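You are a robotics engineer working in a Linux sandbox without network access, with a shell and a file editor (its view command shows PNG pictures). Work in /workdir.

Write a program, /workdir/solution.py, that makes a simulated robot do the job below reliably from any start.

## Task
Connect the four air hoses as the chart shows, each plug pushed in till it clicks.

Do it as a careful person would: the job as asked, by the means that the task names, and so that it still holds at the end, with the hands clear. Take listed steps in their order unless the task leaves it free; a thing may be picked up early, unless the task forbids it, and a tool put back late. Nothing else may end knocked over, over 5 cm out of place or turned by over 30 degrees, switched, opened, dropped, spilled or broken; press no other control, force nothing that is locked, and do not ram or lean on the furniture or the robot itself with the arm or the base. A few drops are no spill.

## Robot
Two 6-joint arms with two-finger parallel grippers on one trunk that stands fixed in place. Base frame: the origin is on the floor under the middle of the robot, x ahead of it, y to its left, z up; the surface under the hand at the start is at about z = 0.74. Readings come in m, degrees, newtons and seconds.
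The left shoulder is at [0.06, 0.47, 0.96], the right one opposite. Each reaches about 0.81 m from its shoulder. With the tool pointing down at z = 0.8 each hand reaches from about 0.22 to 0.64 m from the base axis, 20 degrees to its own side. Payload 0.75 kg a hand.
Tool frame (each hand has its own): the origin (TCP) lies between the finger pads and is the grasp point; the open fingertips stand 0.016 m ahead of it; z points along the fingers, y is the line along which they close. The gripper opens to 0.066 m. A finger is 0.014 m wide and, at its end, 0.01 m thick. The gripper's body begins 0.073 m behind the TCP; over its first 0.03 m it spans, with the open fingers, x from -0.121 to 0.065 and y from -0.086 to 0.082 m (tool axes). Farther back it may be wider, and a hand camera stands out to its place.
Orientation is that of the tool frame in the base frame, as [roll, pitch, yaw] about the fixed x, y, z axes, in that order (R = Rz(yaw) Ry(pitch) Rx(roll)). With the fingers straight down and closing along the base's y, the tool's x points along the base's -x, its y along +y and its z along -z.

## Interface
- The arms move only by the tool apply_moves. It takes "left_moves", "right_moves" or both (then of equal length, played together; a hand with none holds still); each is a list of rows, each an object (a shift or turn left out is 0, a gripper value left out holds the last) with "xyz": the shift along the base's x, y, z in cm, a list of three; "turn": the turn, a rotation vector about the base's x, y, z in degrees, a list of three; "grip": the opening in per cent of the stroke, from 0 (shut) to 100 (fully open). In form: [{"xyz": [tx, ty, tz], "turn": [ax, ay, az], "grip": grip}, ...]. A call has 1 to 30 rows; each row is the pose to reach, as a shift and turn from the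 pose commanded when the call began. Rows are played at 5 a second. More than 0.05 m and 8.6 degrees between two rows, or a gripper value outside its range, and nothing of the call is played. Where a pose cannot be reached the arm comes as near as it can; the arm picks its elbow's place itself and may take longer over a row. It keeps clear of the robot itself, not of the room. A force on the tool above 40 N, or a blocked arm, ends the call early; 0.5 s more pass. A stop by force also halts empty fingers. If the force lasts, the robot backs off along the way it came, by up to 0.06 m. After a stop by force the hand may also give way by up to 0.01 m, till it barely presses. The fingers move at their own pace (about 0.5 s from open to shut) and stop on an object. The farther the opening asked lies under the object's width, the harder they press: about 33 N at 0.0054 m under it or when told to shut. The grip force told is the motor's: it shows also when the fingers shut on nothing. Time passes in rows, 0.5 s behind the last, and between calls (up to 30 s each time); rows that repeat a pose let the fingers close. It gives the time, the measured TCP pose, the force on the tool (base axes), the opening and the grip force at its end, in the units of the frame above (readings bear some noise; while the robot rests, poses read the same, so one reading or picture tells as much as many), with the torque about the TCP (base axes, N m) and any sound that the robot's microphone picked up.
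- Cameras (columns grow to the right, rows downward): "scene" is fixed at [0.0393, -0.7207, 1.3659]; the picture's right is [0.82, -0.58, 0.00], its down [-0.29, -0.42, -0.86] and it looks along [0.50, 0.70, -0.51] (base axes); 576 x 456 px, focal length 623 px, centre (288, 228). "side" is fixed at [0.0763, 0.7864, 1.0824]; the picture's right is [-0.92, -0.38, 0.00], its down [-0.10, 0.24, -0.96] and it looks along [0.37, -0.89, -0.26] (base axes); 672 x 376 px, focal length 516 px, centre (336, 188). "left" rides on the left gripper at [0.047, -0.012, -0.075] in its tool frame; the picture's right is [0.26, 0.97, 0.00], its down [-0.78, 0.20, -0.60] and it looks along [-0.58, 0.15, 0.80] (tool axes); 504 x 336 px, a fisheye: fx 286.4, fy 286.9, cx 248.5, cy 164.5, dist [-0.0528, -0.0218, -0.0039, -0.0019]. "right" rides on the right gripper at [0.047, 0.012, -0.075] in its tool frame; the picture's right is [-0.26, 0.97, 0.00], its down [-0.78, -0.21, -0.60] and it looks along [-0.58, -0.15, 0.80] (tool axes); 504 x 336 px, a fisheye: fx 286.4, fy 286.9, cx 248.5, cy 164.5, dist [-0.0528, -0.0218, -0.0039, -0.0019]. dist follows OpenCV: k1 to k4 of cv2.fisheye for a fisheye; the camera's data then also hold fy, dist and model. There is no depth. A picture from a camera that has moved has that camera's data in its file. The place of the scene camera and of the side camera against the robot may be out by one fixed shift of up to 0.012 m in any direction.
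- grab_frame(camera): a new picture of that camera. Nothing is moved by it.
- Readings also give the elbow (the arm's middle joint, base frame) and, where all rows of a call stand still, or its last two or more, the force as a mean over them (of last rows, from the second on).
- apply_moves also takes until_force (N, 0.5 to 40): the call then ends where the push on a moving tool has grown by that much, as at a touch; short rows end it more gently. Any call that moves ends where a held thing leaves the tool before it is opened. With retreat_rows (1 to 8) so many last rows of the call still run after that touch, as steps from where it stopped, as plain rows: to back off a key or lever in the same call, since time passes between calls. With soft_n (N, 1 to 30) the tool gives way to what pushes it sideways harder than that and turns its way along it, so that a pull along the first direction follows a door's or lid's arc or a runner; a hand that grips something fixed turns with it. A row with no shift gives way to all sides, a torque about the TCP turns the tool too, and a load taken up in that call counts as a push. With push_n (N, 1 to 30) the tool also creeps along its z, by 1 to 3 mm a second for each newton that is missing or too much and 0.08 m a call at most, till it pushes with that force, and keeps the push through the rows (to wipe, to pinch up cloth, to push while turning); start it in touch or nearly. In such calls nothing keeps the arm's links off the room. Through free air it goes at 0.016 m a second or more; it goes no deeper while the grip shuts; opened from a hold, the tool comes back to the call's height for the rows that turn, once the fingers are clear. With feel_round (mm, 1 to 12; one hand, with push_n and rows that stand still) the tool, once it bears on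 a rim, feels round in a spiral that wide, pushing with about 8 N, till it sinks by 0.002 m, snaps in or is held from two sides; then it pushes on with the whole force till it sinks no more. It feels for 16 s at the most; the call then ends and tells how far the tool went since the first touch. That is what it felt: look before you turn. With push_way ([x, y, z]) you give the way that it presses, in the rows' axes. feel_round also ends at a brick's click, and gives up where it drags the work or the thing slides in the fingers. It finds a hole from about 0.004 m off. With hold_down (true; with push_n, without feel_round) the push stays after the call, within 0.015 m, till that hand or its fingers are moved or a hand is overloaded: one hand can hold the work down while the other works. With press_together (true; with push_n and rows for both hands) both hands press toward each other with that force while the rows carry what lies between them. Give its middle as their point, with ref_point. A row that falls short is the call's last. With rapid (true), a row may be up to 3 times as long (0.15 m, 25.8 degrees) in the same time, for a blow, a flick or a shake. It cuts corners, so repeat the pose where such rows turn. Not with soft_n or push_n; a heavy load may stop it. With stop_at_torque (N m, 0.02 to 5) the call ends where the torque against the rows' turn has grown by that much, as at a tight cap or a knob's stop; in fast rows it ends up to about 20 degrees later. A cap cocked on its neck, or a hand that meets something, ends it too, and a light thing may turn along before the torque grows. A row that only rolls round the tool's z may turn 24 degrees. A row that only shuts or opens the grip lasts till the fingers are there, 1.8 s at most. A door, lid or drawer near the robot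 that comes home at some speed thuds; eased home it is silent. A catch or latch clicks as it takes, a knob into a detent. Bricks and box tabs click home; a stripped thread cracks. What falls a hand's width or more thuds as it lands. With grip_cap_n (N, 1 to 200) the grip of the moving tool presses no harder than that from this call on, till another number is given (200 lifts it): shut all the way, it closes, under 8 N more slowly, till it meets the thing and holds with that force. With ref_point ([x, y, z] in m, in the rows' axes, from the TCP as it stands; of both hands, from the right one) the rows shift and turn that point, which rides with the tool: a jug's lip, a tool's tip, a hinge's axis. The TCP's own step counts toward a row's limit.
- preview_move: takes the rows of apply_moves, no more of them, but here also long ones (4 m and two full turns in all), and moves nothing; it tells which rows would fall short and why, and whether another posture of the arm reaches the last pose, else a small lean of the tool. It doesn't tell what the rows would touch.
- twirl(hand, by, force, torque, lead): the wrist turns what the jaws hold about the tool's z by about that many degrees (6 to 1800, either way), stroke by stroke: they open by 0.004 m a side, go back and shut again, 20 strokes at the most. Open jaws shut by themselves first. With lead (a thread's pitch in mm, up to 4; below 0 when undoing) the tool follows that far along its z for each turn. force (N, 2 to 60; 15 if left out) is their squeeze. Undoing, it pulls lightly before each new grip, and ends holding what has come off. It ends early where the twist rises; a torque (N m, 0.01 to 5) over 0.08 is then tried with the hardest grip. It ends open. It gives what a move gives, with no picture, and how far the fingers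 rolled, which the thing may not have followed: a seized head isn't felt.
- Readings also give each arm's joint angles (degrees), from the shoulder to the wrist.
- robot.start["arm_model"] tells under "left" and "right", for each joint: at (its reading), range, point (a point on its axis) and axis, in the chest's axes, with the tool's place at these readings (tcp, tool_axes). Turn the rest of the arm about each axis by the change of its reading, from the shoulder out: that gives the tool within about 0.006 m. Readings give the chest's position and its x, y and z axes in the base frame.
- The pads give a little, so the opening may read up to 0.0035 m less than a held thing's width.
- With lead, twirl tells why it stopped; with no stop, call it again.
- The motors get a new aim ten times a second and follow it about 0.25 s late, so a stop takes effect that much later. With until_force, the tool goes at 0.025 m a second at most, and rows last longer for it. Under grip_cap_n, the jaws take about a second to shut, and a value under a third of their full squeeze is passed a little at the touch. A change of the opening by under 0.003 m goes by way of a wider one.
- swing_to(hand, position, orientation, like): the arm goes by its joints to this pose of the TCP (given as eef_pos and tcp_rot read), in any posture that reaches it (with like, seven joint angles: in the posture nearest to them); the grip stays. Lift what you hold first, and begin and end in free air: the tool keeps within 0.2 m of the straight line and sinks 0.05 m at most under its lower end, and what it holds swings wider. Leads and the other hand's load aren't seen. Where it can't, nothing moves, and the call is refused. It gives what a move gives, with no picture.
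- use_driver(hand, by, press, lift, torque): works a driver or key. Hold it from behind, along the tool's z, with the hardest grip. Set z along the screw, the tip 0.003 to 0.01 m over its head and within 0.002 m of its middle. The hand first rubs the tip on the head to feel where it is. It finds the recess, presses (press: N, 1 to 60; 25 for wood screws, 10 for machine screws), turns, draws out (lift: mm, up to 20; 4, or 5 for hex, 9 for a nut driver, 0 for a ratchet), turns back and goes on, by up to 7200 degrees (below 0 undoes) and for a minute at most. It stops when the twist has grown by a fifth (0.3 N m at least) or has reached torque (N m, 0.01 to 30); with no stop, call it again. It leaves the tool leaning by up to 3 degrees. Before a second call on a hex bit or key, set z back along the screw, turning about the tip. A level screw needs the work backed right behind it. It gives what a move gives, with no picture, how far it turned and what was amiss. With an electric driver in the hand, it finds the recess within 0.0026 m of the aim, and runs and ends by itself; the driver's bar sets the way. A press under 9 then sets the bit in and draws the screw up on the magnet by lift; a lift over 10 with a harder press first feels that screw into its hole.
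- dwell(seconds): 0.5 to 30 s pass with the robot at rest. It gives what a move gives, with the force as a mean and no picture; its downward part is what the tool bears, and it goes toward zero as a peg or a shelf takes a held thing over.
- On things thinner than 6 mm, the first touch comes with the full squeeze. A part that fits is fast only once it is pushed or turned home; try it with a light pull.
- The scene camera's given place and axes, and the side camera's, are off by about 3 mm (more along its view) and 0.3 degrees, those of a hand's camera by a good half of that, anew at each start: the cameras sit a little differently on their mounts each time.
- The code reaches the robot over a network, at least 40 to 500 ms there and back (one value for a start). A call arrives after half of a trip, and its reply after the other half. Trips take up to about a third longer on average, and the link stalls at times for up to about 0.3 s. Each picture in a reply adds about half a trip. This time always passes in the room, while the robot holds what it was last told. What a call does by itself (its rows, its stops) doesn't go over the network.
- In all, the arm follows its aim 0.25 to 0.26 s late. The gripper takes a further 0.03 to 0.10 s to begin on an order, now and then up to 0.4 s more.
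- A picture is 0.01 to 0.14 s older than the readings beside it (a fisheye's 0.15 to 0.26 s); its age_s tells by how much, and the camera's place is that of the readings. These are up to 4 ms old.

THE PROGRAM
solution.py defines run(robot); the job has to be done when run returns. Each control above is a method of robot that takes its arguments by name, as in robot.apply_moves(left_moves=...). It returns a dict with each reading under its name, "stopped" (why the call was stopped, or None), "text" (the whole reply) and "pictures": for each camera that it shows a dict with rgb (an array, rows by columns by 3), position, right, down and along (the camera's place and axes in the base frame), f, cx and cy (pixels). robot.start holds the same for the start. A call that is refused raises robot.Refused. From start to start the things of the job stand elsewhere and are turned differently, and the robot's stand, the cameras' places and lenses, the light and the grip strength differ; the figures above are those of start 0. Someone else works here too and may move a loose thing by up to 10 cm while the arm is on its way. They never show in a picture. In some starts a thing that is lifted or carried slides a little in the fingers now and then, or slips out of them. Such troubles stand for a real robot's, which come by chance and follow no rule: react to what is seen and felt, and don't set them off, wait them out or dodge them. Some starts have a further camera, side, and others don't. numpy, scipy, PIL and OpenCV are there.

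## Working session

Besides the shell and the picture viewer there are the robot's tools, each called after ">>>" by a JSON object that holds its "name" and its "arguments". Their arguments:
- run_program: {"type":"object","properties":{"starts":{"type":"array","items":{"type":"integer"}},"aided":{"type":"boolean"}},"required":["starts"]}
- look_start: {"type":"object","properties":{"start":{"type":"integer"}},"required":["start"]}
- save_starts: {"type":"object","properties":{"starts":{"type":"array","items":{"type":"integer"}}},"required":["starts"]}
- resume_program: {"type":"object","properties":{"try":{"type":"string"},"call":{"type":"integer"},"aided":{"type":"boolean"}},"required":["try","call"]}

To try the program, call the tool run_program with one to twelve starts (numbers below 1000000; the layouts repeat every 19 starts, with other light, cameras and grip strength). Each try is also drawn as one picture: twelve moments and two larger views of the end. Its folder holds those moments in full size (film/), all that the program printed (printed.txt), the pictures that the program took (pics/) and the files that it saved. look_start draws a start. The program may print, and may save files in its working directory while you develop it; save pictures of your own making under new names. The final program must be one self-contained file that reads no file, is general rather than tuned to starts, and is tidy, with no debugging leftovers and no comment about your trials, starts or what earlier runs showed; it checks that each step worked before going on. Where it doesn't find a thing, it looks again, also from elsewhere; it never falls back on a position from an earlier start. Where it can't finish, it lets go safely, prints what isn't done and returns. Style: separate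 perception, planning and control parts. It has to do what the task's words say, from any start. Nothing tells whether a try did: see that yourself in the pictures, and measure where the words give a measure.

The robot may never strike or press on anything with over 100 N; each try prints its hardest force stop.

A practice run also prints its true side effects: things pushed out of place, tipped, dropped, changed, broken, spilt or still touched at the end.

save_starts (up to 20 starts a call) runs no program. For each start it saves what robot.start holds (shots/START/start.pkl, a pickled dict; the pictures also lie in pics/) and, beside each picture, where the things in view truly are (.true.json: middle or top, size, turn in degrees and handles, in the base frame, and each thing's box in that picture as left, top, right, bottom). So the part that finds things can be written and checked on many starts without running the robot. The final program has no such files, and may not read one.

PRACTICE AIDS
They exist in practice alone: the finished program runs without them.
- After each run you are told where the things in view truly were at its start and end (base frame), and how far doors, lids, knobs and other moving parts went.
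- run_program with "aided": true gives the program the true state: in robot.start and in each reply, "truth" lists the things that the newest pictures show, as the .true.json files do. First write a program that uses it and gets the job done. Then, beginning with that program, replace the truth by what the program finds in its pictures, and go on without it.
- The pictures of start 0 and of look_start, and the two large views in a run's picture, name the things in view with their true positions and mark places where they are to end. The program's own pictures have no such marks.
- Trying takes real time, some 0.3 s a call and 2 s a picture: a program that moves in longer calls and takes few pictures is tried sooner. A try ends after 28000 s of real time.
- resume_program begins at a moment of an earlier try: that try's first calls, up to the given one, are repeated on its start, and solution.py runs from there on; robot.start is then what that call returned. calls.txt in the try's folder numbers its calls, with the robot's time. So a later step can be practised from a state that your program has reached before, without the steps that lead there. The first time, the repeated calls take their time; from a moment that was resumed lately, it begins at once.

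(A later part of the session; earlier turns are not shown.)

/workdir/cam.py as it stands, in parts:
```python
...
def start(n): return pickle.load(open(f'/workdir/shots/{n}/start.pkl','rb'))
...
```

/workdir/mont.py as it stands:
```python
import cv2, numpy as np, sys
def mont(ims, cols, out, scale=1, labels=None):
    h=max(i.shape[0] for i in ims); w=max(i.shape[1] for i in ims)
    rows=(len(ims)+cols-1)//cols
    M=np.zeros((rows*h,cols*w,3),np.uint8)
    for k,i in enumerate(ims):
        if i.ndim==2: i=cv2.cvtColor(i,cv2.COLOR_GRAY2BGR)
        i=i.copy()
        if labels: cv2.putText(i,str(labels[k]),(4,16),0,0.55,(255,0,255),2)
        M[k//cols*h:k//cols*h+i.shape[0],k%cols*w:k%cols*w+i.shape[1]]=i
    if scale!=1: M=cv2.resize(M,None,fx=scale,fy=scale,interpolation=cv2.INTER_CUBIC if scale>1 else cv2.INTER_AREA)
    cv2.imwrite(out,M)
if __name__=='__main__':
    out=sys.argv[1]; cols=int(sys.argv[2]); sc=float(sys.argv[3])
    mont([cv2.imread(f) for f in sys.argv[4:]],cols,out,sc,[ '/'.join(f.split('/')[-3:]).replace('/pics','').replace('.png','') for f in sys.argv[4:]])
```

```bash
cd /workdir && ls && cat cam.py && cat kin.py && cat base_exp.py
```

```text
an1.py
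an2.py
an3.py
an4.py
an5.py
an6.py
an7.py
an8.py
ba.pkl
base_exp.py
cam.py
err.pkl
init.pkl
kin.py
mont.py
pics
runs
shots
solution.py
start0
v
import numpy as np, cv2, json, pickle
class Cam:
    def __init__(s,p):
        s.pos=np.array(p['position'],float)
        R=np.array([p['right'],p['down'],p['along']],float).T
        u,_,vt=np.linalg.svd(R); s.R=u@vt
        s.f=p['f']; s.fy=p.get('fy',p['f']); s.cx=p['cx']; s.cy=p['cy']
        s.k=np.array(p['dist']) if p.get('model')=='fisheye' else None
        s.rgb=p.get('rgb')
    def proj_c(s,c):
        c=np.asarray(c,float)
        if s.k is None:
            return np.stack([s.f*c[...,0]/c[...,2]+s.cx,s.fy*c[...,1]/c[...,2]+s.cy],-1)
        r=np.hypot(c[...,0],c[...,1]); th=np.arctan2(r,c[...,2]); t2=th*th
        d=th*(1+t2*(s.k[0]+t2*(s.k[1]+t2*(s.k[2]+t2*s.k[3]))))/np.maximum(r,1e-12)
        return np.stack([s.f*c[...,0]*d+s.cx,s.fy*c[...,1]*d+s.cy],-1)
    def proj(s,P): return s.proj_c((np.asarray(P,float)-s.pos)@s.R)
    def ray_c(s,uv):
        uv=np.asarray(uv,float); x=(uv[...,0]-s.cx)/s.f; y=(uv[...,1]-s.cy)/s.fy
        if s.k is None:
            d=np.stack([x,y,np.ones_like(x)],-1); return d/np.linalg.norm(d,axis=-1,keepdims=True)
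        rd=np.hypot(x,y); th=rd.copy()
        for _ in range(20):
            t2=th*th; th=rd/(1+t2*(s.k[0]+t2*(s.k[1]+t2*(s.k[2]+t2*s.k[3]))))
        q=np.sin(th)/np.maximum(rd,1e-12)
        return np.stack([x*q,y*q,np.cos(th)],-1)
    def ray(s,uv): return s.ray_c(uv)@s.R.T
    def on_z(s,uv,z):
        d=s.ray(uv); return s.pos+d*((z-s.pos[2])/d[...,2])[...,None]
def start(n): return pickle.load(open(f'/workdir/shots/{n}/start.pkl','rb'))
def load(png):
    p=json.load(open(png.replace('.png','.json'))); p['rgb']=cv2.imread(png)[...,::-1].copy(); return Cam(p)
def truth(n):
    import glob
    seen={}
    for f in glob.glob(f'/workdir/shots/{n}/pics/*.true.json'):
        for t in json.load(open(f))['things']: seen[(t['name'],tuple(t['centre']))]=t
    return list(seen.values())
import numpy as np
from scipy.spatial.transform import Rotation as Rot
J=[0,1,3,4,5,6]
class Kin:
    def __init__(s,m,chest=(0,0,0.96)):
        s.at=np.radians(np.array(m['at'])[J]); s.rng=np.radians(np.array(m['range'])[J])
        s.pt=np.array(m['point'])[J]+chest; s.ax=np.array(m['axis'])[J]; s.ax/=np.linalg.norm(s.ax,axis=1)[:,None]
        s.tcp=np.array(m['tcp'])+chest; u,_,vt=np.linalg.svd(np.array(m['tool_axes']).T); s.R0=u@vt
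    def fk(s,q,jac=False):
        R=np.eye(3);t=np.zeros(3);A=[];P=[]
        Rs=Rot.from_rotvec(s.ax*(q-s.at)[:,None]).as_matrix()
        for i in range(6):
            A.append(R@s.ax[i]);P.append(R@s.pt[i]+t)
            t=t+R@(s.pt[i]-Rs[i]@s.pt[i]);R=R@Rs[i]
        p=R@s.tcp+t;Rt=R@s.R0
        if not jac: return p,Rt
        A=np.array(A);P=np.array(P)
        return p,Rt,np.vstack([np.cross(A,p-P).T,A.T])
    def ik(s,p,R,q=None):
        q=s.at.copy() if q is None else q.copy()
        for _ in range(80):
            pp,RR,Jm=s.fk(q,True)
            e=np.r_[p-pp,0.2*Rot.from_matrix(R@RR.T).as_rotvec()];Jm[3:]*=0.2
            if np.linalg.norm(e)<2e-4: return q,True
            d=np.linalg.solve(Jm.T@Jm+1e-4*np.eye(6),Jm.T@e); d*=min(1,0.3/np.abs(d).max())
            q=np.clip(q+d,s.rng[:,0],s.rng[:,1])
        return q,False
def toolR(yaw,lean,roll=0):
    R0=np.diag([-1.,1,-1])
    return (Rot.from_euler('z',yaw,degrees=True)*Rot.from_euler('x',roll,degrees=True)*Rot.from_euler('y',-lean,degrees=True)).as_matrix()@R0
import numpy as np, pickle, cv2
from scipy.spatial.transform import Rotation as Rot
np.set_printoptions(precision=4,suppress=True,linewidth=160)
def toolR(yaw,lean,roll=0):
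    R0=np.diag([-1.,1,-1])
    return (Rot.from_euler('z',yaw,degrees=True)*Rot.from_euler('x',roll,degrees=True)*Rot.from_euler('y',-lean,degrees=True)).as_matrix()@R0
class Ex:
    def __init__(s,robot):
        s.r=robot; s.last=robot.start; s.log=[('start',robot.start)]
        s.cmd={h:s.pose(h) for h in ('left','right')}
    def pose(s,h): return np.array(s.last[h+'_eef_pos']),Rot.from_euler('xyz',s.last[h+'_tcp_rot'],degrees=True).as_matrix()
    def rec(s,tag,r):
        s.log.append((tag,r))
        if 'left_eef_pos' in r: s.last=r
        return r
    def go(s,h,p,R,grip=None,step=0.03,hold=1,tag='go',**kw):
        p0,R0=s.cmd[h]; dp=np.array(p)-p0; rv=Rot.from_matrix(R@R0.T).as_rotvec(degrees=True)
        n=int(max(1,np.ceil(np.linalg.norm(dp)/step),np.ceil(np.linalg.norm(rv)/7)))
        rows=[{'xyz':(dp*100*min(i,n)/n).tolist(),'turn':(rv*min(i,n)/n).tolist()} for i in range(1,n+1+hold)]
        if grip is not None:
            for r in rows: r['grip']=grip
        r=s.rec(tag,s.r.apply_moves(**{h+'_moves':rows},**kw)); s.cmd[h]=(np.array(p,float),R)
        pm,Rm=s.pose(h)
        print(tag,h,'t',r['time_s'],'err',(pm-p)*1000,Rot.from_matrix(Rm@R.T).as_rotvec(degrees=True),'F',r[h+'_wrist_force'],'w',r[h+'_width'],r['stopped'],list(r['pictures']))
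        return r
    def grab(s,c,tag='grab'): return s.rec(tag,s.r.grab_frame(camera=c))
    def save(s): pickle.dump(s.log,open('log.pkl','wb'))
```

```bash
cd /workdir && cat an1.py && cat an2.py && cat an3.py
```

```text
from cam import *
from mont import mont
from scipy.optimize import least_squares
from scipy.spatial.transform import Rotation as Rot
import copy
np.set_printoptions(precision=4,suppress=True,linewidth=160)
def pics(run):
    L=pickle.load(open(f'/workdir/runs/{run}/log.pkl','rb')); out=[]; last=None
    for tag,r in L:
        if 'left_eef_pos' in r: last=r
        for c,p in r['pictures'].items():
            if c in('left','right'): out.append((c,Cam(p),last))
    return out
def brass(rgb):
    f=rgb.astype(np.float32)
    return (f[...,0]-f[...,2])/(f.sum(-1)/3+20)
def rectify(c,img,O,U,V,us,vs):
    P=O+us[None,:,None]*U+vs[:,None,None]*V
    uv=c.proj(P).astype(np.float32)
    return cv2.remap(img,uv[...,0],uv[...,1],cv2.INTER_CUBIC),uv
def rings(c):
    b=brass(c.rgb); res=[]
    us=np.arange(0.6,-0.6,-0.001); vs=np.arange(0.88,0.68,-0.001)
    R,uv=rectify(c,b,np.array([0.53,0,0]),np.array([0,1,0]),np.array([0,0,1]),us,vs)
    best=np.zeros(R.shape,np.float32)
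    for s in (0.65,0.8,1,1.25,1.5):
        n=int(14*s); y,x=np.mgrid[-n:n+1,-n:n+1]; r=np.hypot(x,y)/s
        T=cv2.GaussianBlur(((r<9.5)&(r>5.5)).astype(np.float32),(0,0),1.2)
        m=cv2.matchTemplate(cv2.copyMakeBorder(R,n,n,n,n,0),T,cv2.TM_CCOEFF_NORMED)
        a=cv2.matchTemplate(cv2.copyMakeBorder(R,n,n,n,n,0),T-T.mean(),cv2.TM_CCORR)/((T-T.mean())**2).sum()
        m[a<0.15]=0
        best=np.maximum(best,m)
    pk=(best==cv2.dilate(best,np.ones((15,15))))&(best>0.6)
    return [(uv[i,j],best[i,j]) for i,j in zip(*np.nonzero(pk))]
if __name__=='__main__':
    ims=[]
    for h,c,r in pics('003_start1')[:20]:
        im=c.rgb[...,::-1].copy()
        for uv,s in rings(c):
            cv2.circle(im,tuple(np.round(uv).astype(int)),3,(255,0,255),-1); cv2.putText(im,'%.2f'%s,tuple(np.round(uv).astype(int)-10),0,0.4,(255,0,0),1)
        ims.append(im)
    mont(ims,4,'v/a.png',0.9)
from an1 import *
PY=np.array([0.29,0.175,0.0675,0.0225,-0.0225,-0.0675,-0.175,-0.29])
def moved(c,x):
    d=copy.copy(c); d.R=Rot.from_rotvec(x[3:]).as_matrix()@c.R; d.pos=c.pos+x[:3]; return d
def ports(F,z=0.785): return np.stack([F[0]-PY*np.sin(F[2]),F[1]+PY*np.cos(F[2]),PY*0+z],1)
def coarse(P):
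    pts=[]
    for h,c,r in P:
        if c.pos[2]<0.95: continue
        pts+= [c.on_z(uv,0.785)[:2] for uv,s in rings(c) if s>0.72]
    pts=np.array(pts); best=None
    for x in np.arange(0.45,0.65,0.005):
        for y in np.arange(-0.2,0.2,0.005):
            for a in np.radians([-6,-3,0,3,6]):
                d=np.linalg.norm(ports((x,y,a))[None,:,:2]-pts[:,None],axis=2).min(1)
                s=np.exp(-(d/0.015)**2).sum()
                if best is None or s>best[0]: best=(s,x,y,a)
    return np.array(best[1:])
def blobs(c):
    f=c.rgb.astype(np.float32); g=np.median(f.reshape(-1,3)[f.sum(-1).ravel()>330],axis=0); f=f*(g.mean()/g)
    R,G,B=f[...,0],f[...,1],f[...,2]
    return {'red':R-np.maximum(G,B),'blue':B-R,'green':G-np.maximum(R,B),'yellow':np.minimum(R,G)-B},f.max(-1)
if __name__=='__main__':
  out={}
  for run,n in (('003_start1',1),('003_start4',4),('003_start7',7)):
    P=pics(run); F=coarse(P); print(run,F)
    T=[t for t in truth(n) if 'plug' in t['name']]
    obs=[]
    for h,c,r in P:
        ch,mx=blobs(c); O=[]
        for t in T:
            k=t['name'].split()[0]; m=(ch[k]/(mx+10)>0.35).astype(np.uint8)
            dist=np.linalg.norm(t['centre']-c.pos); u=c.proj(t['centre'])
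            if not(10<u[0]<494 and 10<u[1]<326): continue
            rad=286*0.0085/dist
            dt=cv2.distanceTransform(m,cv2.DIST_L2,5); nn,lab,st,ce=cv2.connectedComponentsWithStats((dt>0.6*rad).astype(np.uint8))
            if nn<2: continue
            d=np.linalg.norm(ce[1:]-u,axis=1); j=d.argmin()
            if d[j]<32 and np.sort(np.r_[d,999])[1]>1.3*d[j]: O.append((np.array(t['centre']),ce[1+j]))
        obs.append((O,[uv for uv,s in rings(c) if s>0.8]))
    X=[np.zeros(6) for _ in P]
    for it in range(4):
        pp=[]
        for i,(h,c,r) in enumerate(P):
            O,RG=obs[i]
            def res(x,wr):
                d=moved(c,x); e=[x[:3]/0.01,x[3:]/0.06]
                e+=[(d.proj(p)-u)/2 for p,u in O]
                if RG:
                    pr=d.proj(ports(F))
                    for u in RG: k=np.linalg.norm(pr-u,axis=1).argmin(); e.append((pr[k]-u)*wr)
                return np.concatenate(e)
            X[i]=least_squares(res,X[i],args=([0,0.2,0.4,0.6][it],),loss='soft_l1',x_scale=0.01).x
            if len(O)>=4: pp+=[(moved(c,X[i]),u) for u in RG]
        def rf(z):
            e=[]
            for d,u in pp: pr=d.proj(ports(z[:3],z[3])); k=np.linalg.norm(pr-u,axis=1).argmin(); e.append(pr[k]-u)
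            return np.concatenate(e)
        z=least_squares(rf,np.r_[F,0.785],loss='cauchy',f_scale=3,x_scale=0.01).x; F=z[:3]; print(z,np.median(np.abs(rf(z))))
    out[run]=(F,X)
  pickle.dump(out,open('init.pkl','wb'))
from an2 import *
from scipy.ndimage import map_coordinates
from scipy.spatial import ConvexHull
from scipy.sparse import lil_matrix
M0=dict(z=0.78,y1=0.0225,y2=0.0675,y3=0.175,y4=0.29,ro=0.0105,ri=0.0063,rh=0.0043,pw=0.01,p0=0.017,p1=0.036,lw=0.03,l0=0.019,l1=0.037,ba=0.0085,b0=-0.017,b1=0.012,bz=0.7485,dx=0.0,zd=0.0)
def face_model(M):
    P=[];N=[];C=[];G=[]
    ys=[M['y4'],M['y3'],M['y2'],M['y1'],-M['y1'],-M['y2'],-M['y3'],-M['y4']]
    a=np.arange(20)*np.pi/10; circ=np.stack([0*a,np.cos(a),np.sin(a)],1)
    for k,y in enumerate(ys):
        dev=k<2 or k>5
        c=np.array([M['dx']*dev,y,M['z']+M['zd']*dev])
        for r,ch,sg,g in ((M['ro'],'brass',1,0),(M['ri'],'brass',-1,1),(M['rh'],'dark',1,2)):
            P.append(c+r*circ);N.append(sg*circ);C+=[ch]*20;G+=[g]*20
        w,z0,z1,ch,g=(M['lw'],M['l0'],M['l1'],'light',4) if dev else (M['pw'],M['p0'],M['p1'],'dark',3)
        t=np.linspace(-.8,.8,12 if dev else 7)
        for z,s in ((z0,-1),(z1,1)):
            P.append(c+np.stack([0*t,w*t,0*t+z],1));N.append(np.tile([0,0,s],(len(t),1)));C+=[ch]*len(t);G+=[g]*len(t)
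        t=np.linspace(.15,.85,5)
        for s in (-1,1):
            P.append(c+np.stack([0*t,0*t+s*w,z0+(z1-z0)*t],1));N.append(np.tile([0,s,0],(len(t),1)));C+=[ch]*len(t);G+=[g]*len(t)
    return np.vstack(P),np.vstack(N).astype(float),np.array(C),np.array(G)
def place(F,P): return P@Rot.from_euler('z',F[2]).as_matrix().T+[F[0],F[1],0]
def prism(M,c,yaw):
    a=np.pi/8+np.arange(8)*np.pi/4; r=M['ba']/np.cos(np.pi/8)
    V=np.vstack([np.stack([0*a+x,r*np.cos(a),r*np.sin(a)],1) for x in (M['b0'],M['b1'])])
    return V@Rot.from_euler('z',yaw).as_matrix().T+[c[0],c[1],M['bz']]
def channels(c):
    ch,mx=blobs(c); f=c.rgb.astype(np.float32); g=f.mean(-1)
    ch['brass']=ch['yellow']; ch['light']=g; ch['dark']=-g; ch['mx']=mx
    return {k:cv2.GaussianBlur(v,(0,0),0.7) for k,v in ch.items()}
def edges(img,uv,n,reach):
    t=np.arange(-reach-1,reach+1.01,0.5)
    q=uv[:,None]+t[None,:,None]*n[:,None]
    v=map_coordinates(img,[q[...,1],q[...,0]],order=1,mode='nearest')
    g=v[:,:-2]-v[:,2:]; t=t[1:-1]
    s=g*np.exp(-0.5*(t/(reach*0.9))**2)
    k=s[:,1:-1].argmax(1)+1; i=np.arange(len(k))
    for _ in range(2): k=np.clip(k+(g[i,k+1]>g[i,k]).astype(int)-(g[i,k-1]>g[i,k]).astype(int),1,len(t)-2)
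    a,b,c=g[i,k-1],g[i,k],g[i,k+1]; ok=(b>=a)&(b>=c)
    return t[k]+0.25*(a-c)/np.minimum(a-2*b+c,-1e-6),b*ok
def measure(d,ch,F,M,T,reach):
    P,N,C,G=face_model(M); Pw=place(F,P); uv=d.proj(Pw)
    tg=d.proj(place(F,P+1e-4*np.cross(N,[1,0,0])))-uv; n0=d.proj(place(F,P+1e-4*N))-uv
    n=np.stack([tg[:,1],-tg[:,0]],1); n/=np.linalg.norm(n,axis=1)[:,None]; sc=(n*n0).sum(1); n*=np.sign(sc)[:,None]; sc=np.abs(sc)*10
    fing=cv2.dilate(cv2.morphologyEx((ch['mx']<75).astype(np.uint8),cv2.MORPH_OPEN,np.ones((3,3))),np.ones((1,1)))
    nn,lab,st,_=cv2.connectedComponentsWithStats(fing); fing=cv2.dilate(((st[:,4]>5000)[lab]&(lab>0)).astype(np.uint8),np.ones((9,9)))
    ok=(uv[:,0]>6)&(uv[:,0]<497)&(uv[:,1]>6)&(uv[:,1]<329)&(sc>0.8)&((Pw-d.pos)@d.R[:,2]>0.03)
    ok[ok]&=fing[uv[ok,1].astype(int),uv[ok,0].astype(int)]==0
    off=np.zeros(len(P));s=np.zeros(len(P))
    for k in ('brass','dark','light'):
        m=ok&(C==k)
        if m.any(): off[m],s[m]=edges(ch[k],uv[m],n[m],reach)
    idx=np.nonzero(s>8)[0]
    out=[('face',idx,uv[idx]+off[idx,None]*n[idx],n[idx])]
    for j,(col,c,yaw) in enumerate(T):
        V=prism(M,c,yaw); u=d.proj(V)
        if (V[0]-d.pos)@d.R[:,2]<0.03 or not(0<u[:,0].mean()<504 and 0<u[:,1].mean()<336): continue
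        hv=ConvexHull(u).vertices; A=[];B=[];W=[]
        for a,b in zip(hv,np.roll(hv,-1)):
            L=np.linalg.norm(u[a]-u[b]); k=int(L/3)
            for w in (np.arange(k)+.5)/max(k,1):
                if min(w,1-w)*L>1.5: A.append(a);B.append(b);W.append(w)
        if not A: continue
        A=np.array(A);B=np.array(B);W=np.array(W)[:,None]; uv=d.proj(V[A]*(1-W)+V[B]*W); tg=u[B]-u[A]; n=np.stack([tg[:,1],-tg[:,0]],1); n/=np.linalg.norm(n,axis=1)[:,None]
        ok=(uv[:,0]>6)&(uv[:,0]<497)&(uv[:,1]>6)&(uv[:,1]<329); ok[ok]&=fing[uv[ok,1].astype(int),uv[ok,0].astype(int)]==0
        off,s=edges(ch[col],uv,n,reach); ok&=s>15
        if ok.sum()>5: out.append((j,(A[ok],B[ok],W[ok]),(uv+off[:,None]*n)[ok],n[ok]))
    return out
def resid(d,obs,Pw,Vs):
    e=[]
    for k,idx,q,n in obs:
        p=Pw[idx] if k=='face' else Vs[k][idx[0]]*(1-idx[2])+Vs[k][idx[1]]*idx[2]
        e.append(((d.proj(p)-q)*n).sum(1))
    return np.concatenate(e)
if __name__=='__main__':
  out=pickle.load(open('init.pkl','rb')); res={}
  for run,nn in (('003_start1',1),('003_start4',4),('003_start7',7)):
    P=pics(run); F0,X0=out[run]; M=dict(M0); F=np.array([0.51,round(F0[1],2),0.]); keys=list(M)
    T0=[]
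    for t in truth(nn):
        if 'plug' in t['name']:
            col=t['name'].split()[0]; yaw=(t['yaw']+90)%180-90+(90 if col in('yellow','green') else -90); T0.append((col,np.array(t['centre']),np.radians(yaw)))
    T=list(T0); CH=[channels(c) for h,c,r in P]; X=[]
    for i,(h,c,r) in enumerate(P):
        RG=[uv for uv,s in rings(c) if s>0.75]; d0=moved(c,X0[i]); pr=d0.proj(ports(F0,0.784)); ks=[np.linalg.norm(pr-u,axis=1).argmin() for u in RG]
        pc=[(cc,d0.proj(cc)) for _,cc,_ in T]; pc=[(a,b) for a,b in pc if 0<b[0]<504 and 0<b[1]<336]
        def f(x):
            d=moved(c,x); pr=d.proj(ports(F,0.78)); return np.concatenate([x[:3]/0.01,x[3:]/0.06]+[pr[k]-u for k,u in zip(ks,RG)]+[(d.proj(a)-b)/3 for a,b in pc])
        x=least_squares(f,X0[i],loss='soft_l1',x_scale=0.01).x
        for reach in (8,6,4,3):
            obs=measure(moved(c,x),CH[i],F,M,T,reach); Pw=place(F,face_model(M)[0]); Vs=[prism(M,cc,y) for _,cc,y in T]
            x=least_squares(lambda x:np.r_[x[:3]/0.01,x[3:]/0.06,resid(moved(c,x),obs,Pw,Vs)],x,loss='cauchy',f_scale=reach/3,x_scale=0.01).x
        X.append(x)
    X=np.array(X); Tx=np.zeros((8,3))
    for it in range(4):
        O=[measure(moved(c,X[i]),CH[i],F,M,T,3 if it<2 else 2) for i,(h,c,r) in enumerate(P)]
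        def un(z):
            Mz=dict(zip(keys,z[:len(keys)])); k=len(keys); Fz=z[k:k+3]; Tz=z[k+3:k+27].reshape(8,3); return Mz,Fz,Tz,z[k+27:].reshape(-1,6)
        def f(z):
            Mz,Fz,Tz,Xz=un(z); Pw=place(Fz,face_model(Mz)[0]); Vs=[prism(Mz,cc[:2]+t[:2],y+t[2]) for (_,cc,y),t in zip(T0,Tz)]
            return np.concatenate([(Tz/[0.0003,0.0003,0.005]).ravel(),[(Mz['bz']-0.7485)/1e-5]]+[np.r_[Xz[i,:3]/0.02,Xz[i,3:]/0.1,resid(moved(c,Xz[i]),O[i],Pw,Vs)/0.5] for i,(h,c,r) in enumerate(P)])
        z=np.r_[[M[k] for k in keys],F,Tx.ravel(),X.ravel()]; ng=len(keys)+27
        for gn in range(5):
            e=f(z); Jm=np.zeros((len(e),len(z)))
            for k in range(ng): dz=z.copy(); dz[k]+=1e-6; Jm[:,k]=(f(dz)-e)/1e-6
            for k in range(6):
                dz=z.copy(); dz[ng+k::6]+=1e-6; de=(f(dz)-e)/1e-6; a=25
                for i in range(len(P)):
                    m=6+sum(len(o[2]) for o in O[i]); Jm[a:a+m,ng+6*i+k]=de[a:a+m]; a+=m
            w=1/(1+e**2); w[:25]=1
            z=z-np.linalg.solve((Jm.T*w)@Jm,(Jm.T*w)@e)
        M,F,Tx,X=un(z); T=[(col,cc[:2]+t[:2],y+t[2]) for (col,cc,y),t in zip(T0,Tx)]
    print(run,F,np.median(np.abs(e))/2,{k:round(float(v)*1000,2) for k,v in M.items()})
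    cov=np.linalg.inv((Jm.T*w)@Jm); sd=np.sqrt(np.diag(cov))[ng:].reshape(-1,6)
    res[run]=(F,M,X,sd,[(sum(len(o[2]) for o in oo)) for oo in O])
  pickle.dump(res,open('ba.pkl','wb'))
```

View /workdir/start0/pics/000_scene.png

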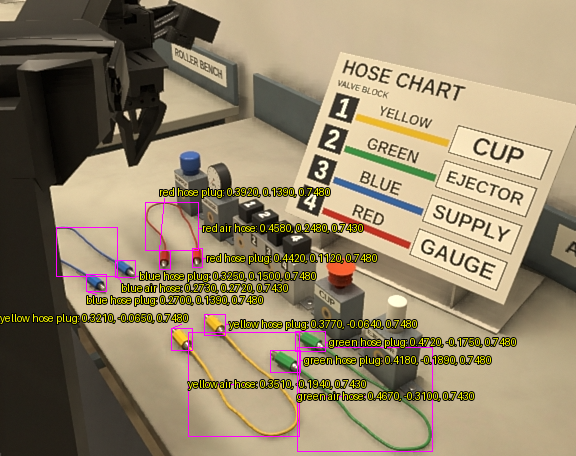

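```bash
cd /workdir && cat an5.py; ls runs runs/002_start13 runs/002_start13/pics; python3 -c "
from cam import *
s=start(0); print(s['arm_model'])"; python3 mont.py v/a.png 4 0.8 $(for n in 0 1 2 3 4 5 6 7; do echo shots/$n/pics/*left.png shots/$n/pics/*right.png; done)
```

```text
from an3 import *
from kin import *
np.set_printoptions(precision=2,suppress=True,linewidth=190)
D=pickle.load(open('err.pkl','rb'))
def skew(v): return np.array([[0,-v[2],v[1]],[v[2],0,-v[0]],[-v[1],v[0],0]])
for mode in ('joint','joint+base','const','rotonly','all'):
  print(mode)
  for (run,hand),(K,rows) in D.items():
    A=[];b=[]
    for p,R,q,dp,dr,f,t,sd in rows:
        _,_,Jm=K.fk(q,True); Z=np.zeros((3,3)); I=np.eye(3)
        toolt=np.vstack([R,Z]); toolr=np.vstack([Z,R]); baset=np.vstack([I,Z]); baser=np.vstack([-skew(p-K.pt[1]),I]); wr=np.vstack([Z,I]); Jr=Jm.copy(); Jr[:3]=0
        B={'joint':[Jm/10,toolt/300,toolr/200],'joint+base':[Jm/10,toolt/300,toolr/200,baset/50],'const':[toolt/100,toolr/20,baset/100,wr/20],'rotonly':[Jr/10,toolt/300,toolr/200,baset/100],'all':[Jm/10,toolt/100,toolr/30,baset/50,baser/30]}[mode]
        A.append(np.hstack(B)); b.append(np.r_[dp,dr])
    A=np.array(A);b=np.array(b); w=np.array([1/0.0005]*3+[1/0.003]*3)
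    Aw=(A*w[:,None]).reshape(-1,A.shape[2]); x=np.linalg.solve(Aw.T@Aw+np.eye(Aw.shape[1]),Aw.T@(b*w).ravel())
    e=b-A@x
    print(' ',run,hand,len(rows),'rms mm',e[:,:3].std(0)*1000,'deg',np.degrees(e[:,3:].std(0)),'q',np.degrees(x[:6]/10),x[6:])
runs:
002_start13
003_start1
003_start4
003_start7
004_start0
005_start4

runs/002_start13:
calls.txt
film
film.png
log.pkl
pics
printed.txt
solution.py

runs/002_start13/pics:
000_left.json
000_left.png
000_right.json
000_right.png
000_scene.json
000_scene.png
000_side.json
000_side.png
002_left.json
002_left.png
006_left.json
006_left.png
008_left.json
008_left.png
010_left.json
010_left.png
013_left.json
013_left.png
015_left.json
015_left.png
017_left.json
017_left.png
021_left.json
021_left.png
023_left.json
023_left.png
025_left.json
025_left.png
027_left.json
027_left.png
030_left.json
030_left.png
032_left.json
032_left.png
035_left.json
035_left.png
037_left.json
037_left.png
038_scene.json
038_scene.png
039_side.json
039_side.png
{'left': {'at': [42.74, 15.63, 0.0, 80.42, 0.17, 84.86, 42.51], 'range': [[-175.0, 175.0], [-104.0, 70.0], [0.0, 0.0], [2.0, 178.0], [-175.0, 175.0], [-105.0, 126.0], [-175.0, 175.0]], 'point': [[0.06, 0.47, -0.0481], [0.06, 0.47, 0.0], [0.06, 0.47, 0.0], [0.1615, 0.3762, 0.2729], [0.3075, 0.2412, 0.2518], [0.3806, 0.1738, 0.2413], [0.3792, 0.1747, 0.1365]], 'axis': [[0.0, 0.0, -1.0], [0.6787, 0.7344, 0.0], [0.0, 0.0, 0.0], [0.6787, 0.7344, 0.0], [-0.7304, 0.6749, 0.1053], [0.6784, 0.7346, -0.0029], [0.0136, -0.0086, 0.9999]], 'slides': [False, False, False, False, False, False, False], 'tcp': [0.3779, 0.1755, 0.0416], 'tool_axes': [[-0.9999, 0.0029, 0.0129], [0.003, 1.0, 0.0086], [-0.0129, 0.0086, -0.9999]]}, 'right': {'at': [59.96, 11.01, 0.0, 69.77, 0.02, 100.15, 59.66], 'range': [[-175.0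, 175.0], [-104.0, 70.0], [0.0, 0.0], [2.0, 178.0], [-175.0, 175.0], [-105.0, 126.0], [-175.0, 175.0]], 'point': [[0.06, -0.47, -0.048], [0.06, -0.47, 0.0], [0.06, -0.47, 0.0], [0.1179, -0.3698, 0.2831], [0.2168, -0.1989, 0.3151], [0.2662, -0.1134, 0.3311], [0.2653, -0.1149, 0.2264]], 'axis': [[0.0, 0.0, 1.0], [-0.8657, 0.5006, 0.0], [0.0, 0.0, 0.0], [-0.8657, 0.5006, 0.0], [0.4941, 0.8545, 0.1601], [-0.8657, 0.5005, 0.0004], [-0.0085, -0.0139, -0.9999]], 'slides': [False, False, False, False, False, False, False], 'tcp': [0.2646, -0.1162, 0.1314], 'tool_axes': [[-1.0, -0.0045, 0.0078], [-0.0046, 0.9999, -0.0139], [-0.0077, -0.0139, -0.9999]]}}
```

View /workdir/v/a.png

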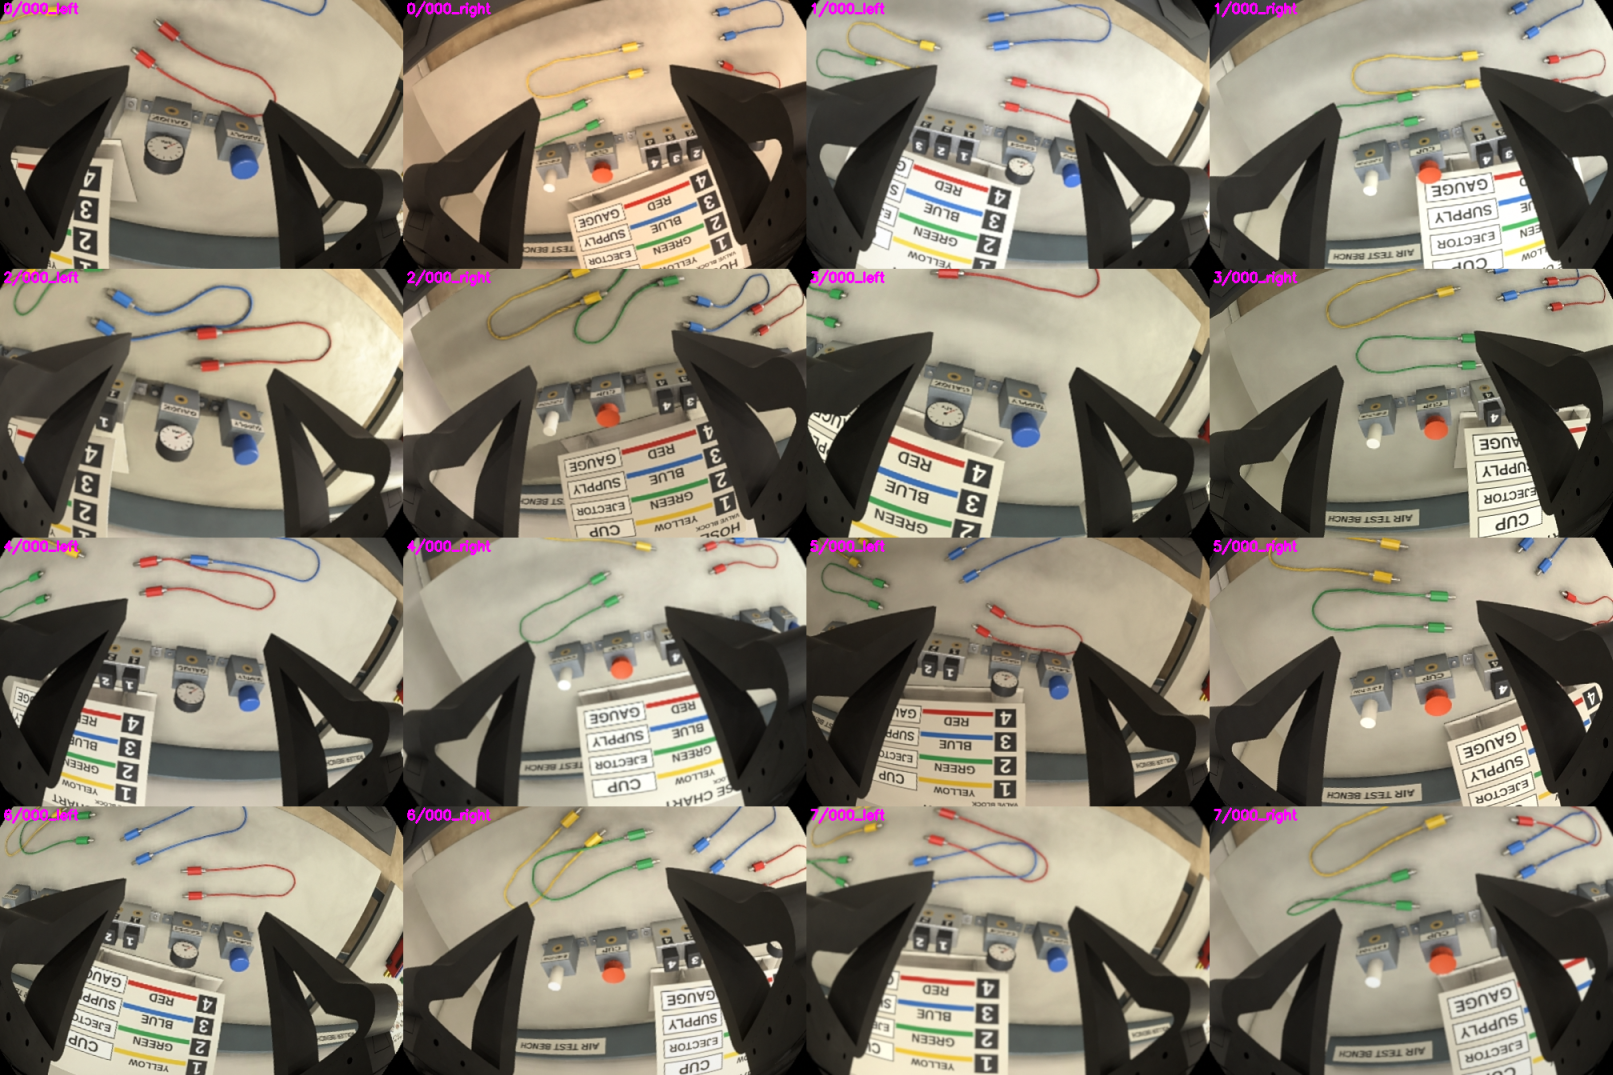

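```bash
cd /workdir && cat runs/002_start13/printed.txt | cut -c1-200; python3 mont.py v/a.png 3 1.1 runs/002_start13/pics/0{10,13,15,17,21,23,25,27,30,32,35,37}_left.png
```

```text
go left t 1.9 err [-1.2  1.7 -4.2] [ 0.5665  0.5985 -0.0977] F [5.7, -9.3, -2.1] w 0.0658 None []
time_s: 1.9
left_eef_pos: [0.3288, 0.1517, 0.9258]
left_tcp_rot: [179.4, 19.4, 179.7]
left_wrist_force: [5.7, -9.3, -2.1]
left_torque: [0.19, 0.19, 0.11]
left_width: 0.0658
left_grasp_force: 0.0
left_joint angles: [57.7, 9.7, 0.0, 106.3, -20.2, 55.6, 67.6]
left_elbow: [0.119, 0.3778, 1.2463]
right_eef_pos: [0.373, -0.2607, 1.0227]
right_tcp_rot: [-179.5, -0.7, -179.8]
right_wrist_force: [0.5, 0.8, 0.4]
right_torque: [0.06, 0.07, 0.01]
right_width: 0.066
right_grasp_force: 0.0
right_joint angles: [33.8, 4.2, 0.0, 92.0, -0.1, 84.7, 33.6]
right_elbow: [0.1274, -0.4257, 1.257]
left joints allow a turn about the tool's z of: [240.0, -100.0]
chest position: [0.0, -0.0001, 0.9599]
chest axes: [[1.0, 0.0, 0.0], [0.0, 1.0, 0.0], [0.0, 0.0, 1.0]]
dict_keys(['stopped', 'text', 'time_s', 'left_eef_pos', 'left_tcp_rot', 'left_wrist_force', 'left_torque', 'left_width', 'left_grasp_force', 'left_joint angles', 'left_elbow', 'right_eef_pos', 'right_
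taken
dict_keys(['stopped', 'text', 'taken', 'truth', 'pictures'])
go right t 3.6 err [ 2.  -0.1  1.5] [-0.0002  0.2     0.1   ] F [5.6, 5.4, 2.0] w 0.066 None []
go left t 5.5 err [-2.3  0.5  7.3] [-0.5194 -0.0995 -0.4005] F [0.1, -1.6, 4.9] w 0.0658 None []
go left t 7.4 err [-2.5  3.   1. ] [-0.0004 -0.1    -0.5   ] F [-5.5, 8.5, 0.9] w 0.0658 None []
go left t 9.3 err [-3.   4.1  0. ] [ 0.0861 -0.1004 -0.4499] F [-6.7, 12.3, 1.9] w 0.0658 None []
go left t 10.9 err [-3.9  5.8  0.8] [ 0.3469  0.0988 -0.2003] F [-6.6, 9.1, 2.4] w 0.0169 None []
go left t 12.2 err [-4.7  4.  -1.5] [ 0.1736  0.0995 -0.2002] F [-7.0, 13.7, 3.7] w 0.0169 None []
go left t 13.5 err [-4.   3.1  0.5] [ 0.0866 -0.0003 -0.35  ] F [-4.0, 5.5, 4.4] w 0.0169 None []
go left t 15.7 err [-4.   3.1 -9.6] [ 0.8733  0.5931 -0.4045] F [6.4, -11.4, -3.3] w 0.0658 None []
go left t 18.9 err [-4.6  3.2  1. ] [-0.1952  1.3762 -0.3988] F [-7.2, 4.6, 2.2] w 0.0658 None []
go left t 20.5 err [-2.5  1.6  5.2] [-0.51    0.9522 -0.5027] F [1.5, -0.1, 4.2] w 0.0397 None []
go left t 21.8 err [-2.8  1.9  4.2] [-0.4295  1.0585 -0.652 ] F [0.4, 0.9, 4.5] w 0.0397 None []
go left t 23.1 err [-3.4  2.5  3.9] [-0.3508  1.1642 -0.6011] F [-1.7, 1.5, 4.9] w 0.0397 None []
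go left t 25.1 err [-3.4  2.7  3.5] [-0.2531  1.1857 -0.6   ] F [-5.0, 4.8, 4.9] w 0.0157 None []
go left t 26.8 err [ -6.8   4.2 -12. ] [ 0.6875  2.4694 -0.5765] F [1.7, -1.1, -7.3] w 0.0157 None []
go left t 30.3 err [-2.1  3.8  1.3] [-0.  -0.  -0.6] F [-5.3, 8.2, 1.4] w 0.0157 None []
go left t 31.9 err [-3.5  6.1  2.3] [ 0.0867  0.0999 -0.0501] F [-5.5, 6.2, 4.2] w 0.0157 None []
time_s: 31.9
left_eef_pos: [0.4515, 0.1131, 0.7923]
left_tcp_rot: [179.9, 29.9, 179.9]
left_wrist_force: [-5.5, 6.2, 4.2]
left_torque: [0.15, 0.17, 0.21]
left_width: 0.0157
left_grasp_force: 32.9
left_joint angles: [50.7, 38.1, 0.0, 92.1, -40.1, 36.8, 80.5]
left_elbow: [0.2082, 0.2901, 1.1587]
right_eef_pos: [0.3008, -0.3007, 1.0011]
right_tcp_rot: [-180.0, 19.9, -179.8]
right_wrist_force: [2.5, 1.9, 0.0]
right_torque: [-0.02, 0.05, -0.02]
right_width: 0.066
right_grasp_force: 0.1
right_joint angles: [44.4, -20.5, 0.0, 124.6, -15.6, 62.3, 49.8]
right_elbow: [0.0236, -0.5024, 1.2596]
left joints allow a turn about the tool's z of: [250.0, -90.0]
chest position: [0.0, -0.0001, 0.9599]
chest axes: [[1.0, 0.0, 0.0], [0.0, 1.0, 0.0], [0.0, 0.0, 1.0]]
```

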